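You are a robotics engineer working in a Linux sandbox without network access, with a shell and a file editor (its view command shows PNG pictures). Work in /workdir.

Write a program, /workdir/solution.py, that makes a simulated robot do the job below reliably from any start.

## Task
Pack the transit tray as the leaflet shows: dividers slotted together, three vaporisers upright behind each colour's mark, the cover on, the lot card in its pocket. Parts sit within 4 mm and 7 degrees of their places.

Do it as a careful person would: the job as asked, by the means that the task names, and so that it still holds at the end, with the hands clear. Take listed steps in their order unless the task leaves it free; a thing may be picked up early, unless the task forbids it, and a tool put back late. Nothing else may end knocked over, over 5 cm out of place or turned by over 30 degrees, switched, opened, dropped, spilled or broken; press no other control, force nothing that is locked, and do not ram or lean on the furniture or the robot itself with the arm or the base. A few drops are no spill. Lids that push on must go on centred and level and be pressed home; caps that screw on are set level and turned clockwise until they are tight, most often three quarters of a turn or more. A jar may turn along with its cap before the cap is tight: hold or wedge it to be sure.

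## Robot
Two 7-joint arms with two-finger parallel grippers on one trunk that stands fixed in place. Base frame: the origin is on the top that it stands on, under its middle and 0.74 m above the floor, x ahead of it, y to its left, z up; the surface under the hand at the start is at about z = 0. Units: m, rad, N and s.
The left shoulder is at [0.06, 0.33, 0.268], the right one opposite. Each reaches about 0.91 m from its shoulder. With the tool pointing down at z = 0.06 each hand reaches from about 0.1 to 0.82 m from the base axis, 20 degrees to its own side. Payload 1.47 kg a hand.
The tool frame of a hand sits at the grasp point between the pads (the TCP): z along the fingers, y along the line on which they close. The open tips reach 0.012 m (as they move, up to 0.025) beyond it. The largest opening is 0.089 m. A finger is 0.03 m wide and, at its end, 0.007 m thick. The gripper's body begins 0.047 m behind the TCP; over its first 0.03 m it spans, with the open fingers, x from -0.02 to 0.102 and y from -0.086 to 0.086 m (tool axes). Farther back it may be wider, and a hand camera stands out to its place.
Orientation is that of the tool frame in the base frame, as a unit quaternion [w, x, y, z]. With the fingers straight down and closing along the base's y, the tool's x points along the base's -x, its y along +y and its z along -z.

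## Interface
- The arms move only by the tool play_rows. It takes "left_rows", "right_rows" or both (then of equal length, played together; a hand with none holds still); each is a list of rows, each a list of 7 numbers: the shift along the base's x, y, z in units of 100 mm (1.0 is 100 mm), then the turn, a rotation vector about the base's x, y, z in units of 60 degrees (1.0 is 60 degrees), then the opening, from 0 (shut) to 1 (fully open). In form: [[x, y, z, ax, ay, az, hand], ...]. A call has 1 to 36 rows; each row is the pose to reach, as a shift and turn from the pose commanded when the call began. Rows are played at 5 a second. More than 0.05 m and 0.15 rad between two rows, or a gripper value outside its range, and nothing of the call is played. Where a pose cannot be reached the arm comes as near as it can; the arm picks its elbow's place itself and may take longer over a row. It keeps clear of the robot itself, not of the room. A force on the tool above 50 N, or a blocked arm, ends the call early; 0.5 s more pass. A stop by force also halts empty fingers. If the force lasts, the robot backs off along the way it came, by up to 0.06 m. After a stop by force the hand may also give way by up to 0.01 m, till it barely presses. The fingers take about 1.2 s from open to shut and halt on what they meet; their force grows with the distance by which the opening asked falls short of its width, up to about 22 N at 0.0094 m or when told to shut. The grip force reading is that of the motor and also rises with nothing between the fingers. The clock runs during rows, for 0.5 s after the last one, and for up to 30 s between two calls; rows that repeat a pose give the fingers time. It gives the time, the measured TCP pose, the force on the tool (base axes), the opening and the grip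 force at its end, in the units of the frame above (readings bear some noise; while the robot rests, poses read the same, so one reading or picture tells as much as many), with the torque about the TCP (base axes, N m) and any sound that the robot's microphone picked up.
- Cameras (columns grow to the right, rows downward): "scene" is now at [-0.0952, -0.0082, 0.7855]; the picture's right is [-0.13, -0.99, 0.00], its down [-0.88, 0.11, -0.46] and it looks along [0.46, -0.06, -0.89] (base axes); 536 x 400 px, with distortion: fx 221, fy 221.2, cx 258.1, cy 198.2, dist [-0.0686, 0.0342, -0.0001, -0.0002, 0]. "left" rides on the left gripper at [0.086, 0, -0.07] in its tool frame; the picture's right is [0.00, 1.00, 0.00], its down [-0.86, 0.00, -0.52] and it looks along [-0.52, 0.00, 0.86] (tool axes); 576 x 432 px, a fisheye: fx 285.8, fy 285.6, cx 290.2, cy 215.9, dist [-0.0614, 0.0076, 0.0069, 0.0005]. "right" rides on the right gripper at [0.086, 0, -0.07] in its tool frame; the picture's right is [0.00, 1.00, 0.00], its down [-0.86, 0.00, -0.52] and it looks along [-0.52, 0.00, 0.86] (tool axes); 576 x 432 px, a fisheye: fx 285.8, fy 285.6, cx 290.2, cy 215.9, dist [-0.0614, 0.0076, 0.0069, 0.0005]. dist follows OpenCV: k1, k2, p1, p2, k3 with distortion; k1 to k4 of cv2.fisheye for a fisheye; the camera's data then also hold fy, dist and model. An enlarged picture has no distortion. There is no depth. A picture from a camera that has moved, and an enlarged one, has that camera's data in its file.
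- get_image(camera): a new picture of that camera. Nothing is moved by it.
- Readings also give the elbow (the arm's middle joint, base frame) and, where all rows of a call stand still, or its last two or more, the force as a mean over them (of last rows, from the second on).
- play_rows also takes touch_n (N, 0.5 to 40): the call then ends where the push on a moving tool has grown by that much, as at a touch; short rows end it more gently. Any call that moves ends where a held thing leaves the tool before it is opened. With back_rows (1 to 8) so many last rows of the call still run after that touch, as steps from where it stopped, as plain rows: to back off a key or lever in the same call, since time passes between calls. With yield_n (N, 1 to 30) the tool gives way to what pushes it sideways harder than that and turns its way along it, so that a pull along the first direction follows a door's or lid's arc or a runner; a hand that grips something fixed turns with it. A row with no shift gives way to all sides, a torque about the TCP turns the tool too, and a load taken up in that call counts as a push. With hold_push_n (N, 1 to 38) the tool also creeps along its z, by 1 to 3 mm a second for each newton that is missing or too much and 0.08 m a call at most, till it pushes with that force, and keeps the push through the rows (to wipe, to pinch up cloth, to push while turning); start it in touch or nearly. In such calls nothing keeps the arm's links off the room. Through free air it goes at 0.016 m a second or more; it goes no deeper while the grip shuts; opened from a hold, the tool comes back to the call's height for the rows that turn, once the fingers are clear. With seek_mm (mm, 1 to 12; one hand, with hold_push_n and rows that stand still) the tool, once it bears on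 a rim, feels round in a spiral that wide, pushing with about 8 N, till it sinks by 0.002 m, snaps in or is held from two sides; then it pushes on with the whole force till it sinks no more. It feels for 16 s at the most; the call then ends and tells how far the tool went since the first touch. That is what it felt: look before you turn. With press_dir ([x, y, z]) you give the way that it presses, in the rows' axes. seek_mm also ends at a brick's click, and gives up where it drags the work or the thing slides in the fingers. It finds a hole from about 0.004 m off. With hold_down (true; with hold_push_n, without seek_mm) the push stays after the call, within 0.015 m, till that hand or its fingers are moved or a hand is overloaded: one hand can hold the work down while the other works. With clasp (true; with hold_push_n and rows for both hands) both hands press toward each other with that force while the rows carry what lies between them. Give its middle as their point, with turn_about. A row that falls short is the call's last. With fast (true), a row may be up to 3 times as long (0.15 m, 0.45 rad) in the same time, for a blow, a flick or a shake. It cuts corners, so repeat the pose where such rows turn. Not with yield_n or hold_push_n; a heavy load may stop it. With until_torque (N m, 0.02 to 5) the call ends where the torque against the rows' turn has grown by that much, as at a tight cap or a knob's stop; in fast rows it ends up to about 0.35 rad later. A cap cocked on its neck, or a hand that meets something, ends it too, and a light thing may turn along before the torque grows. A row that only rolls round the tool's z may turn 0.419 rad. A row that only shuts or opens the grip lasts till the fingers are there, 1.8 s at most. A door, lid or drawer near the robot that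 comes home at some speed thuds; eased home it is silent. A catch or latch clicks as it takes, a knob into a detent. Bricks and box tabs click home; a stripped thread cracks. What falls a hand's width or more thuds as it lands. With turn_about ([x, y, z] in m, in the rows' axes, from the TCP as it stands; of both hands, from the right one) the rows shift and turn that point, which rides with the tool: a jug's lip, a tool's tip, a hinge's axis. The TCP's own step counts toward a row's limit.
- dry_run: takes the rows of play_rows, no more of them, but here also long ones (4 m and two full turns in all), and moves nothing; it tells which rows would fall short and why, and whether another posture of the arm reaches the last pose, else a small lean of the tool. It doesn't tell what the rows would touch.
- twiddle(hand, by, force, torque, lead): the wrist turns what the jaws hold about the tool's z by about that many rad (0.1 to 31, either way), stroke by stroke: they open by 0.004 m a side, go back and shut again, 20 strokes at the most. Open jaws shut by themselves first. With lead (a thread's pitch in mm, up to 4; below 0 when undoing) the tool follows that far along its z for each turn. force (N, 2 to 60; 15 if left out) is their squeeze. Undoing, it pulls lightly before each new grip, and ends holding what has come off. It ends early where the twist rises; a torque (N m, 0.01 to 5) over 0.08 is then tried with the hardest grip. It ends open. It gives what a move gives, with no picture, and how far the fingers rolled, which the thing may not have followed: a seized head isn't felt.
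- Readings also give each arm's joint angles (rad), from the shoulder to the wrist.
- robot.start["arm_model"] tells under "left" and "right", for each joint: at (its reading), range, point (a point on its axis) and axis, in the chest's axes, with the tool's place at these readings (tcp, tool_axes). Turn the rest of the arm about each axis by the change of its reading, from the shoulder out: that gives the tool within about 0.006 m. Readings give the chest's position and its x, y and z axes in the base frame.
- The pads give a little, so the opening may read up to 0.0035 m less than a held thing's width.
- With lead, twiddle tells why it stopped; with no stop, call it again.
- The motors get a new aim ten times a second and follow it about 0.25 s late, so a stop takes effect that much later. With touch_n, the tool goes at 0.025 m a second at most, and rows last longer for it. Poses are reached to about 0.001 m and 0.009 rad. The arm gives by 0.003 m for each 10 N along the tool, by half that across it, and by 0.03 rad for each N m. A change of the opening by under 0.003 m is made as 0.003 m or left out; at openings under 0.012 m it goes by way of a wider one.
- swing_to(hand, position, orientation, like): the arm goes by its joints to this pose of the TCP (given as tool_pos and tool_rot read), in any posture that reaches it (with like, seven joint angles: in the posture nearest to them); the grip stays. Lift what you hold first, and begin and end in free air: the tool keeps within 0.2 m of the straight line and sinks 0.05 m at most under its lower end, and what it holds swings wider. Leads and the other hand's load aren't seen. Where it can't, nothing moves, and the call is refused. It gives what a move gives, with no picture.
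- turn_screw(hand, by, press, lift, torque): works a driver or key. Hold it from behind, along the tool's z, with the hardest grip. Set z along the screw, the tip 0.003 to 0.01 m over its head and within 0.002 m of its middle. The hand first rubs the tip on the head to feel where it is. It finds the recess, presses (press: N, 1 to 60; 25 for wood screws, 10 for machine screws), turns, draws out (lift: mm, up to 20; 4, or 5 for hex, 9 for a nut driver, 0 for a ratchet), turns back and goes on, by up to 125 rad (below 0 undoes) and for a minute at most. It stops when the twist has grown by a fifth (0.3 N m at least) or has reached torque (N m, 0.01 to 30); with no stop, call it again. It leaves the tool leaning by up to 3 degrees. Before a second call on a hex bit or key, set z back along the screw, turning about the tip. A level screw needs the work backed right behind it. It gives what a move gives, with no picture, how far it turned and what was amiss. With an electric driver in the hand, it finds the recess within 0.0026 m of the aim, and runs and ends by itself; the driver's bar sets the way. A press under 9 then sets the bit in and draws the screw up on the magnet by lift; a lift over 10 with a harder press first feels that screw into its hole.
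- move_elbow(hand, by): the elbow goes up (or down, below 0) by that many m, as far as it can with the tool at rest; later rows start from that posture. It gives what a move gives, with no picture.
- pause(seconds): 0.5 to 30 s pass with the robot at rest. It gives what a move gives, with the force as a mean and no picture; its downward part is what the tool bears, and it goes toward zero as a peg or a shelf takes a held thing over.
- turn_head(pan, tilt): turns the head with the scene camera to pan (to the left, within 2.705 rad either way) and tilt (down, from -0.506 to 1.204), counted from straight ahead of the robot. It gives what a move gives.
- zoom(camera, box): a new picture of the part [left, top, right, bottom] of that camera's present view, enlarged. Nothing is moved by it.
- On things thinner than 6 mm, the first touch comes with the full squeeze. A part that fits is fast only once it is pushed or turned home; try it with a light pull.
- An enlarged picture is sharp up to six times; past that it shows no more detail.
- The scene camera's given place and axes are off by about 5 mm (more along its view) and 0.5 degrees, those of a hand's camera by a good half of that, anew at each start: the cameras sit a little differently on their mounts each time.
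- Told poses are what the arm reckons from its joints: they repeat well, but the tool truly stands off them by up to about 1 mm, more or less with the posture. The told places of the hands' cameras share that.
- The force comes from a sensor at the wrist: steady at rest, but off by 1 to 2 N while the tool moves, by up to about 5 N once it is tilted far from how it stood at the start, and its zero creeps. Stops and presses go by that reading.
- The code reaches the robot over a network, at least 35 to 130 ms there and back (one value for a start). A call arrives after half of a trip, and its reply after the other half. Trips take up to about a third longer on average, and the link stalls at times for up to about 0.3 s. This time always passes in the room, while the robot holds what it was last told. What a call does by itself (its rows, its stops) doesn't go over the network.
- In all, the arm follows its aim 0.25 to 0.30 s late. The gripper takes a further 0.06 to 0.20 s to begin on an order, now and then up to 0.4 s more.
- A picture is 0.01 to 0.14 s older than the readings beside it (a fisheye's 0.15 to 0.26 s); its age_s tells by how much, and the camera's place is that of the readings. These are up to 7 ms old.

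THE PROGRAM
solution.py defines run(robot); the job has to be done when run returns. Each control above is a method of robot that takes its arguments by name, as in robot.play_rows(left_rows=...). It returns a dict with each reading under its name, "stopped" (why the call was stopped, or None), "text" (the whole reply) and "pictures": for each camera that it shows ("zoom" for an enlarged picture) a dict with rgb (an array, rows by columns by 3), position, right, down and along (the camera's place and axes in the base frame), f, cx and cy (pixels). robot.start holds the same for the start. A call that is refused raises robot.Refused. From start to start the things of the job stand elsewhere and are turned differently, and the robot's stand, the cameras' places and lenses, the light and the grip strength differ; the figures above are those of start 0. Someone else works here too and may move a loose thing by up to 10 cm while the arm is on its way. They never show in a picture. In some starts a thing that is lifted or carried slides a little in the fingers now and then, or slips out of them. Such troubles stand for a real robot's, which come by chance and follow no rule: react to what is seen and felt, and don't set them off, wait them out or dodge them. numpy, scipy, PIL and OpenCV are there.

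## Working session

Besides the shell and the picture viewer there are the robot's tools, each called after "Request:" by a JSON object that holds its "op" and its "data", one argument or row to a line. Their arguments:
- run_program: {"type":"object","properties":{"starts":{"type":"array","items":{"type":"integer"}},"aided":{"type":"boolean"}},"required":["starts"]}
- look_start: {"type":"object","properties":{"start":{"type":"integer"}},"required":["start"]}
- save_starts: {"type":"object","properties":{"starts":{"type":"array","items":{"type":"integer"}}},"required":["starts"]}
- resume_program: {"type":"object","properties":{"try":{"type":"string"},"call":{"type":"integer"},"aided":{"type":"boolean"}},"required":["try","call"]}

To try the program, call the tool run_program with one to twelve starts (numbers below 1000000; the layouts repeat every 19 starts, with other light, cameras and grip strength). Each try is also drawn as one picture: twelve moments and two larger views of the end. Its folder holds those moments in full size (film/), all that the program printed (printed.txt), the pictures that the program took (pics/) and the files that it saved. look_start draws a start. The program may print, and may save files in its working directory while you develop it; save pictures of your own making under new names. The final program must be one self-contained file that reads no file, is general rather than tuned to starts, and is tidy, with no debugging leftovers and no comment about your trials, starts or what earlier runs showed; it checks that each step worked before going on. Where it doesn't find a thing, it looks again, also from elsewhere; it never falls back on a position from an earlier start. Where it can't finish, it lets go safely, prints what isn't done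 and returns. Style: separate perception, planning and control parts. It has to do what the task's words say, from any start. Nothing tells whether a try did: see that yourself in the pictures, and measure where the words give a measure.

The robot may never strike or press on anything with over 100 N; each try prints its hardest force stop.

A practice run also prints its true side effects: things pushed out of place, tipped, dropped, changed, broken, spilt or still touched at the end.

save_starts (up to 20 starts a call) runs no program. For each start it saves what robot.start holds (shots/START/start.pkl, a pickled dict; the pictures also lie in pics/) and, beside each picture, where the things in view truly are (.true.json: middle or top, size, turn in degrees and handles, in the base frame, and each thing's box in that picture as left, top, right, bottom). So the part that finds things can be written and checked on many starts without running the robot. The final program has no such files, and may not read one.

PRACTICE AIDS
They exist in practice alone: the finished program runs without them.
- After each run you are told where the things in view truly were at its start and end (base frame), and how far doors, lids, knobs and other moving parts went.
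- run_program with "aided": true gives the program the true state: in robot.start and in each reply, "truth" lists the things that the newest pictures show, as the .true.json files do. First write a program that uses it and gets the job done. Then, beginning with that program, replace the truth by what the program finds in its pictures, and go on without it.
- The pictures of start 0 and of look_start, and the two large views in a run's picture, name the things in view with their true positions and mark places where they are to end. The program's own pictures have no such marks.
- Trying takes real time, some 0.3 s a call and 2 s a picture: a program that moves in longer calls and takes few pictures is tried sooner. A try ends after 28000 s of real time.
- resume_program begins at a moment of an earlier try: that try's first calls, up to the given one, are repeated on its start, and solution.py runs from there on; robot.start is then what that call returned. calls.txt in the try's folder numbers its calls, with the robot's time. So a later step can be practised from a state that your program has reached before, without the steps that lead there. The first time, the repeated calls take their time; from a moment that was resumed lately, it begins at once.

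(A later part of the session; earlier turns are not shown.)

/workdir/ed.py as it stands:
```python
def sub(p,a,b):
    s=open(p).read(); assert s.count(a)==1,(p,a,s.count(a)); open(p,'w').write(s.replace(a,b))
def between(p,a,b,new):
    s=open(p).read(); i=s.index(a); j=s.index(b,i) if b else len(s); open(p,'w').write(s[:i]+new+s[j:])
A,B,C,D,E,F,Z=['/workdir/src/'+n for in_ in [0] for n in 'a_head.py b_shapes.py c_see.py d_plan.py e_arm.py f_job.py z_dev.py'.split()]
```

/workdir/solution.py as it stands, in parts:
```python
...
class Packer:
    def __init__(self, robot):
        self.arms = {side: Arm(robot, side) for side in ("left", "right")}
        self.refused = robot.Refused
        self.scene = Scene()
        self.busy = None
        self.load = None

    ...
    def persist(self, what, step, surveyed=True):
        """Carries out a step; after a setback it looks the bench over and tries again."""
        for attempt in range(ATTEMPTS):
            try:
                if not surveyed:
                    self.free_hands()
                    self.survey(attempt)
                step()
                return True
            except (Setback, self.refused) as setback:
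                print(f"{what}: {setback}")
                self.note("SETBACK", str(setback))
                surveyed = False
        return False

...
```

```bash
cd /workdir && cat src/d_rescue.py; cat final.py
```

```text
# =============================================================================
# Planning: taking up a fallen part and passing it from hand to hand
# =============================================================================

PASS_Z = 330.0          # of the TCP when a part is passed on
PASS_COST, EASY, HOPELESS = 2.0, 9.0, 20.0
SLACK = 10.0            # by which the fingers stand open round such a part

Lift = namedtuple("Lift", "cost model grasp tool gape")     # gape: the opening at which the fingers meet the part
Push = namedtuple("Push", "cost model tool way")
Exchange = namedtuple("Exchange", "cost pose grasp")


def cheapest(options):
    return options[0].cost if options else np.inf


def axes(x, z):
    """The turn whose z axis lies along z and whose x axis lies as near to x as it can."""
    z = z / np.linalg.norm(z)
    y = np.cross(z, x) / np.linalg.norm(np.cross(z, x))
    return turn(*Rotation.from_matrix(np.c_[np.cross(y, z), y, z]).as_rotvec())


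def other_grasps(kind):
    """All ways to hold a part across one of its sizes; the fingers come square on to the edges of a plate."""
    half = np.array([*kind.half, 45.0 if kind is VAPORISER else kind.height / 2])
    for across in np.flatnonzero(half < 31.0) if kind is not COVER else ():
        side, u, v = np.roll(np.eye(3), -across, axis=0)
        by_edges = kind is not VAPORISER and across != 1
        depths = ((0.5, half[1] + 5.0), (1.0, half[1] - 0.3)) if by_edges else ((0.3, 7.0), (0.8, 2.0))
        room = np.maximum(half - (7.0 if by_edges else 14.0), 0.0)
        spots = [np.linspace(-r, r, 1 + int(np.ceil(r / 9.0))) for r in (room @ u, room @ v)]
        for angle, a, b, (cost, depth) in itertools.product(np.arange(16) * np.pi / 8, *spots, depths):
            ahead, width = np.cos(angle) * u + np.sin(angle) * v, 2 * half[across]
            if by_edges and abs(ahead[1]) < 0.99:
                continue
            tips = shift(*a * u + b * v + depth * ahead) @ shift(z=half[2])
            pose = tips @ axes(np.cross(side, ahead), ahead) @ shift(z=-fingertip(width))
            if separation([box.at(pose) for box in hand_blocks(width + 1.0)], bulk(kind)) > 0:
                yield from (Grasp(cost, width, pose @ turn(z=roll)) for roll in (0.0, np.pi))


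def side_by_side(one, other):
    """Whether two hands can hold a part at once, and each draw back from it."""
    def hand(grasp, back):
        return hand_at(grasp.pose @ shift(z=-back), grasp.width + SLACK)

    return one.pose[:3, 2] @ other.pose[:3, 2] < 0.4 and all(
        separation(hand(one, first), hand(other, second)) > 3.0 for first, second in ((0, 0), (35, 0), (0, 35)))


def ready(side, grasp, ends):
    """Those of some ways to put a part in that are open to a hand that holds it so."""
    return [end for end in ends if end.model.side == side and np.allclose(end.grasp.pose, grasp.pose)]


def onward(side, grasp, ends):
    """What it costs to get a part from a grasp to its place; ends is sorted by cost."""
    costs = [end.cost for end in ready(side, grasp, ends)] + [ends[0].cost + 3 * PASS_COST]
    passed = (end.cost + PASS_COST for end in ends if end.model.side != side and side_by_side(grasp, end.grasp))
    return min(costs + [next(passed, np.inf)])


def way_in(tool):
    """The poses through which the hand comes down and then along its fingers to a grasp."""
    poised = tool @ shift(z=-45.0)
    return [shift(z=max(20.0, 220.0 - poised[2, 3])) @ poised, poised, tool]


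def bites(part):
    """Grasps of a fallen part, each with a price, the tool's pose and the opening at which the fingers meet it.

    The fingers may come in beside the middle, or steeper than a plate leans; they right it as they shut.
    """
    for grasp, aside in itertools.product(grasps(part.kind)[:2], (0.0, -2.2, 2.2)):
        yield grasp.cost + 0.1 * abs(aside), grasp, part.pose @ grasp.pose @ shift(y=aside), grasp.width
    for grasp in other_grasps(part.kind):
        square = part.pose @ grasp.pose
        yield grasp.cost, grasp, square, grasp.width
        if grasp.width < 6.0 and abs(square[2, 1]) > 0.3:
            pads = shift(z=FINGERTIP - 8.0)
            for skew in (0.3, 0.45, 0.6):
                tool = square @ pads @ turn(x=skew * np.sign(square[2, 1])) @ inverse(pads)
                gape = grasp.width + 18.0 * np.tan(skew)
                if separation(hand_at(tool, gape + 2.0), part.blocks()) > 0:
                    yield grasp.cost + 5 * skew, grasp, tool, gape


def lifts(fees, scene, part, ends, pushed=np.eye(4)):
    """The ways to take up a fallen part, as it lies or once it has been pushed, the cheapest first."""
    obstacles, clear, found = scene.blocks(but=part) + scene.fixtures(), [], []
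    for price, grasp, tool, gape in bites(Part(part.kind, pushed @ part.pose)):
        tilt = np.arccos(np.clip(-tool[2, 2], -1, 1))
        if tilt > 1.1 or separation(hand_at(tool, gape + SLACK), [BENCH]) < -0.5:
            continue
        poses = [tool @ shift(z=-back) for back in (0.0, 20.0, 45.0)] + [shift(z=45.0) @ way_in(tool)[1]]
        gap = min(clearance(pose, gape + SLACK, obstacles) for pose in poses)
        tried = sum(distance(tool, other) < 25 and np.linalg.norm(rotation_between(tool, other)) < 0.3
                    for other in scene.fumbled)
        if gap > -2.0:
            price += 2 * tilt + 2 * ramp(gap, 10.0, 0.0) + 4 * ramp(gap, 0.5, -2.0) + 3 * tried + near_leaflets(tool)
            clear.append(Lift(price, None, grasp, tool, gape))
    for lift, (model, fee) in itertools.product(sorted(clear, key=lambda lift: lift.cost)[:60], fees.items()):
        cost = lift.cost + fee + max(map(model.strain, way_in(lift.tool)[::2]))
        if np.isfinite(cost):
            found.append(lift._replace(cost=cost + onward(model.side, lift.grasp, ends) - ends[0].cost, model=model))
    return sorted(found, key=lambda lift: lift.cost)


def flanks(part):
    """A frame low in the middle of each of the four sides of a part, with x into it."""
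    middle, along = middle_of(part.kind, part.pose), part.pose[:3, 2 if part.kind is VAPORISER else 0]
    corners = np.vstack([b.lattice() for b in part.blocks()])
    z = max(corners[:, 2].min(), 0.0) + min(0.4 * np.ptp(corners[:, 2]), 8.0)
    sides = [on_table(*middle[:2], np.arctan2(along[1], along[0]) + k * np.pi / 2, z) for k in range(4)]
    return [side @ shift(moved(inverse(side), corners)[:, 0].min()) for side in sides]


def pushers(part, obstacles, side):
    """The poses, each with a cost, in which the shut fingers stand behind a side of a part."""
    height = np.vstack([b.lattice() for b in part.blocks()])[:, 2].max() - side[2, 3]
    for quarter, ahead, across, aside in itertools.product(
            range(4), (0.0, 0.2, 0.45), (0.0, -0.2, 0.2, -0.45, 0.45), (0.0, -7.0, 7.0)):
        lean, (deep, wide) = turn(across) @ turn(y=ahead), np.roll((15.0, 7.0), quarter)
        edge = moved(lean, np.linspace((deep, -wide, 0), (deep, wide, 0), 9))       # that leads
        edge = edge[edge[:, 2] <= edge[:, 2].min() + height]
        tool = (side @ shift(-edge[0, 0] - 3.0 - height * np.tan(ahead), aside - edge[:, 1].mean(), -edge[:, 2].min())
                @ lean @ turn(z=quarter * np.pi / 2) @ shift(z=FINGERTIP) @ POINT_DOWN)
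        gap = min(clearance(pose, 0.0, obstacles) for pose in way_in(tool))
        if gap > 0.0 and separation(hand_at(tool, 0.0), part.blocks()) > 0.0:
            yield 0.12 * abs(aside) + 2 * ahead + 3 * abs(across) + 2 * ramp(gap, 8.0, 0.0) + near_leaflets(tool), tool


def ways_out(scene, part, obstacles, side):
    """Level shifts off a side of a part that jam and upset nothing, each with a cost for the room that it leaves."""
    def gaps(way):
        shifted = [b.at(shift(*way)) for b in part.blocks()]
        return np.minimum([separation(shifted, obstacles), separation(shifted, upright)], (0.0, 14.0))

    upright = [b for other in scene.standing() for b in other.blocks()]
    steep = [(tool, gape + SLACK) for _, _, tool, gape in bites(part)
             if tool[2, 2] < -0.8 and separation(hand_at(tool, gape + SLACK), [BENCH]) > -0.5]
    for drift, length in itertools.product(around(0.31, 0.15), (22.0, 40.0, 65.0, 95.0, 130.0)):
        way = (side @ turn(z=drift))[:3, 0] * length
        squeeze = (gaps(0 * way) - [gaps(way * t) for t in np.linspace(0.1, 1.0, 7)]).max()
        if squeeze < 3.0:
            room = max([-40.0] + [clearance(shift(*way) @ tool, opening, obstacles)
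                                  for tool, opening in steep[::1 + len(steep) // 16]])
            yield length / 50 + 3 * abs(drift) + max(squeeze, 0.0) + 0.2 * max(15.0 - room, 0.0), way


def pushes(fees, scene, part, ends):
    """The ways to push a part to where it can be gripped, or at least elsewhere, the cheapest first."""
    obstacles, found = scene.blocks(but=part) + scene.fixtures() + pillar_blocks(), []
    for side in flanks(part):
        tools = sorted(pushers(part, obstacles, side), key=lambda choice: choice[0])[:30]
        choices = []
        for price, way in sorted(ways_out(scene, part, obstacles, side) if tools else (), key=lambda choice: choice[0]):
            stroke = way * (1 + 4.0 / np.linalg.norm(way))
            clear = [Push(price + cost, None, tool, stroke) for cost, tool in tools
                     if all(clearance(shift(*stroke * t) @ tool, 0.0, obstacles) > 0.0 for t in (1.0, 0.67, 0.33))]
            choices += [(way, clear[:10])] if clear else []
            if len(choices) == 2:
                break
        for way, clear in choices:
            after = min(cheapest(lifts(fees, scene, part, ends, shift(*way))), HOPELESS)
            for push, (model, fee) in itertools.product(clear, fees.items()):
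                cost = push.cost + after + fee + max(model.strain(shift(*push.way * t) @ push.tool) for t in (0, 1))
                found += [push._replace(cost=cost, model=model)] if np.isfinite(cost) else []
    return sorted(found, key=lambda push: push.cost)


def hindrance(fees, scene, part, ends, present):
    """The standing vaporiser that is most in the way of a grasp that is cheaper than the present one, or None."""
    def blocking(lift):
        hands = [b for pose in way_in(lift.tool) for b in hand_at(pose, lift.gape + SLACK)]
        return [other for other in near if separation(hands, other.blocks()) < 8.0]

    gaps = {other: separation(other.blocks(), part.blocks()) for other in scene.standing()}
    near, cleared = sorted((other for other in gaps if gaps[other] < 90.0), key=gaps.get), copy.copy(scene)
    cleared.loose = [other for other in scene.loose if other not in near]
    better = [lift for lift in lifts(fees, cleared, part, ends) if lift.cost < present - 1.0] if near else []
    culprits = blocking(min(better, key=lambda lift: lift.cost + 2 * len(blocking(lift)))) if better else []
    return culprits[0] if culprits else None


def spare_place(scene, vaporiser, fallen):
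    """The roomiest spot in the midst of the standing vaporisers that is well away from a fallen part."""
    feet = np.array([other.pose[:3, 3] for other in scene.standing()])
    spots = np.array([np.mean(three, axis=0) for three in itertools.combinations_with_replacement(feet, 3)])
    known = scene.blocks(but=vaporiser) + scene.fixtures() + pillar_blocks(60.0)
    known += fallen.blocks(80.0) + [TRAY_BLOCK.at(scene.tray @ shift(y=y)) for y in (-30.0, 30.0)]
    room = np.min([b.gap(spots + (0, 0, 2)) for b in known], axis=0)
    seat = inverse(scene.tray) @ on_table(*spots[room.argmax(), :2], heading(vaporiser.pose))
    return Place(VAPORISER, seat, seat, (), vaporiser.colour) if room.max() > 30.0 else None


def presentations(giver, held, wanted):
    """Poses of a part in front of the robot at which both hands lean in on it from their own sides."""
    first, second = held.pose[:3, 2], wanted.pose[:3, 2]
    across = axes(first + second + 0.1 * held.pose[:3, 0], first - second)
    between = shift(*(held.pose[:3, 3] + wanted.pose[:3, 3]) / 2) @ across
    level = axes(np.array([0, 0, -1.0]), np.array([0, -giver.base[1], 0]))
    for x, yaw, pitch in itertools.product((310.0, 390.0), (0.0, -0.5, 0.5), (0.0, -0.5, 0.5)):
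        yield 0.5 * (abs(yaw) + abs(pitch)), on_table(x, 0, yaw, PASS_Z) @ turn(y=pitch) @ level @ inverse(between)


def exchanges(giver, taker, kind, held, ends):
    """The ways to pass a held part to the other hand, the cheapest first."""
    def priced(some):
        return [(grasp.cost + onward(taker.side, grasp, ends), grasp) for grasp in some if side_by_side(held, grasp)]

    wanted, found = priced(grasps(kind)[:2]), []
    if not any(cost < ends[0].cost + PASS_COST + 1.0 for cost, _ in wanted):
        wanted += [(cost + 2 * ramp(held.pose[:3, 2] @ grasp.pose[:3, 2], 0.0, -1.0), grasp)
                   for cost, grasp in priced(other_grasps(kind))]
    for price, grasp in sorted(wanted, key=lambda choice: choice[0])[:8]:
        for fee, pose in presentations(giver, held, grasp):
            cost = price + fee + giver.strain(pose @ held.pose)
            cost += max(taker.strain(pose @ grasp.pose @ shift(z=-back)) for back in (0.0, 150.0))
            if np.isfinite(cost):
                found.append(Exchange(cost, pose, grasp))
    return sorted(found, key=lambda exchange: exchange.cost)


def sidelong(tool):
    """Poses behind a grasp from which the hand camera sees both sides of a part, and its edge."""
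    return [tool @ shift(z=40.0) @ turn(x=angle) @ shift(z=-130.0) for angle in (-0.45, 0.45, 0.0)]


def set_down(model, part, grasp):
    """The pose in which a part that is held so stands on the bench where it lay, the hand straight above it."""
    tools = [on_table(*middle_of(part.kind, part.pose)[:2], heading(part.pose) + yaw) @ POINT_DOWN
             for yaw in (0.0, np.pi)]
    pose = min(tools, key=lambda tool: abs(model.roll(tool))) @ inverse(grasp.pose)
    return shift(z=-min(b.at(pose).lattice()[:, 2].min() for b in bulk(part.kind))) @ pose


"""builds the final solution.py: the sources without the recorder's calls"""
import glob,re,ast,sys
s='\n\n\n'.join(open(f).read().strip('\n') for f in sorted(glob.glob('/workdir/src/[a-y]_*.py')))+'\n'
s=s.replace('''    def note(self, *words):
        pass

''','')
s=re.sub(r'^ *self\.note\(.*\)\n','',s,flags=re.M)
assert 'note(' not in s
ast.parse(s)
open(sys.argv[1] if len(sys.argv)>1 else '/workdir/solution.py','w').write(s)
print(len(s.split('\n')),'lines; long:',[(k+1,len(l)) for k,l in enumerate(s.split('\n')) if len(l)>120])
T=ast.parse(s)
for f in ast.walk(T):
    if isinstance(f,ast.FunctionDef):
        st={n.id for n in ast.walk(f) if isinstance(n,ast.Name) and isinstance(n.ctx,ast.Store)}|{a.arg for a in f.args.args}
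        ld={n.id for n in ast.walk(f) if isinstance(n,ast.Name) and isinstance(n.ctx,ast.Load)}
        if st-ld-{'_','self'}: print('unused in',f.name,st-ld-{'_','self'})
names=[n.name for n in ast.walk(T) if isinstance(n,(ast.FunctionDef,ast.ClassDef))]+[t.id for n in T.body if isinstance(n,ast.Assign) for x in n.targets for t in ast.walk(x) if isinstance(t,ast.Name)]
print('once:',[n for n in names if len(re.findall(r'\b%s\b'%n,s))<2])
```

```bash
cd /workdir && python3 - <<'E'
from ed import *
sub(F, "        self.refused = robot.Refused\n", "        self.troubles = (Setback, robot.Refused, ValueError)    # the last from a fit with nothing to go on\n")
s=open(F).read(); print(s.count("except (Setback, self.refused) as setback:"))
open(F,'w').write(s.replace("except (Setback, self.refused) as setback:","except self.troubles as setback:"))
E
grep -n "refused" src/*.py; python3 final.py && python3 -m pyflakes solution.py; grep -n "#" solution.py | grep -v "# ====" | cut -c1-170; grep -n "print\|open(\|import" solution.py
```

```text
2
src/f_job.py:156:            self.note("refused", route)
src/z_dev.py:74:    elif what in ("refused", "route"):
src/z_dev.py:75:        r = a[0]; _p(what, r.model.side, r.model.forearm, "cost %.1f" % r.cost, "w", r.grasp.width, "grasp", _xyt(r.part.pose @ r.grasp.pose), "tilt %.0f" % np.degrees(np.arccos(min(1, -r.grasp.pose[2, 2]))), _ST.get("dry", "")[:200] if what == "refused" else "")
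2412 lines; long: []
once: ['run', '__str__']
21:# Geometry
138:# The things of the job and the hand
141:PITCH_X, PITCH_Y = 42.6, 28.6           # of the tray's cells
142:FLOOR, LEDGE, RIM = 3.5, 23.4, 37.8     # heights of the tray
143:GROOVE_TOP = 35.0                       # where the grooves' mouths narrow to their width
148:FINGERTIP = 24.7                        # beyond the TCP, at narrow openings
150:POINT_DOWN = turn(x=np.pi)              # tool z down, hand camera towards +x
255:        for out, z, outside in ((7.0, RIM, 1), (8.1, RIM - 1.1, -1)):      # the rim's chamfer
300:    shape.ring(4.05, 1.45, 1.44, 109.3, up, 0.6)        # the slot in the mouthpiece
304:    for z in (71.7, 77.0):                              # the band
328:    for x, z in ((POCKET_X - 1.7, POCKET_TOP - 2.0), (POCKET_X + 2.8, POCKET_TOP)):      # the slit
343:    shape.ring(28.0, 8.0, 6.2, 119.2, np.pi / 2, 3.0)   # the handle
350:# half: half the size along x and y; grip_z: the height of the fingertips on
351:# the part; width: its thickness there.
364:BOARDS = [block((0, 150), y, (0, 300)).at(shift(x) @ turn(y=0.52))      # lean back; from the rack's far end
410:# Perception: pictures
526:# Perception: finding things roughly, by colour
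530:NEARBY = 560.0      # how far from the tray its parts are sought
658:# Perception: placing things exactly, by their edges
900:# Perception: parts that have fallen and lie anyhow
903:Setting = namedtuple("Setting", "known alike")      # blocks: of all known things, of those of one colour
1061:    if in_hand:         # it can't have turned end over end
1082:# Planning: what is where, and what is to go where
1085:CARD_LEAN = np.radians(14.0)    # keeps the hand off the cover while the card goes in
1094:    slot: int = None            # in the rack
1095:    stray: bool = False         # it has fallen, or stands anyhow
1117:    tried: bool = False         # a part has been brought to it
1143:        short_by = SHORT.height - SHORT.grip_z + 2.0    # the fingers don't fit between the long ones
1166:        self.doubted = []       # poses at which a closer look did not bear a part out
1167:        self.fumbled = []       # poses of the tool at which a grasp went wrong
1233:# Planning: the arms' reach, grasps and paths
1236:CARRY_Z = 135.0         # of a carried part's underside
1237:CLEAR_Z = 140.0 + FINGERTIP     # of the TCP when the fingers pass over everything
1238:TRAVEL_Z = 300.0        # of the TCP when the arm swings
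1239:SLANT = {LONG.name: 0.07, SHORT.name: 0.11}     # at which a divider enters its grooves
1240:PILLARS = ((60.0, 330.0, 50.0), (60.0, -330.0, 50.0), (0.0, 0.0, 45.0))     # x, y, radius
1242:Grasp = namedtuple("Grasp", "cost width pose")      # the tool's pose in the part's frame
1243:Route = namedtuple("Route", "cost model part grasp release")    # released in the tray's frame
1469:# Planning: taking up a fallen part and passing it from hand to hand
1472:PASS_Z = 330.0          # of the TCP when a part is passed on
1474:SLACK = 10.0            # by which the fingers stand open round such a part
1476:Lift = namedtuple("Lift", "cost model grasp tool gape")     # gape: the opening at which the fingers meet the part
1593:        edge = moved(lean, np.linspace((deep, -wide, 0), (deep, wide, 0), 9))       # that leads
1708:# Control: one arm
1839:        self.grip(width - 2.2 if width > 40.0 else 0.0)     # gently on the edges of a plate
1851:            if self.reply["stopped"]:       # the tips come forward as they shut
1879:# Control: the job
1885:ELSEWHERE = ((0, 0, 0.0), (0, 0, 0.0), (25, 45, 0.35), (-10, -45, -0.35))    # x, y and yaw of later surveys
1887:ATTEMPTS = 12                   # for each part
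1895:Load = namedtuple("Load", "arm grasp rest")     # rest: the pose in which the part can be set down again
1901:        self.troubles = (Setback, robot.Refused, ValueError)    # the last from a fit with nothing to go on
1906:    # ---- Taking turns and looking round
1999:    # ---- Picking up what stands
2052:        self.scene.doubted.append(part.pose)        # till the grip proves it right
2064:    # ---- Picking up what has fallen
2209:    # ---- Putting in
2371:    # ---- The job, step by step
8:import copy
9:import itertools
10:from collections import namedtuple
11:from dataclasses import dataclass
13:import cv2
14:import numpy as np
15:from scipy.ndimage import map_coordinates
16:from scipy.optimize import least_squares
17:from scipy.spatial.transform import Rotation
2391:                print(f"{what}: {setback}")
2405:            print(setback)
2407:            print("not done:", ", ".join(map(str, self.scene.unfilled())) or "nothing is packed")
python3.13: No module named pyflakes
```

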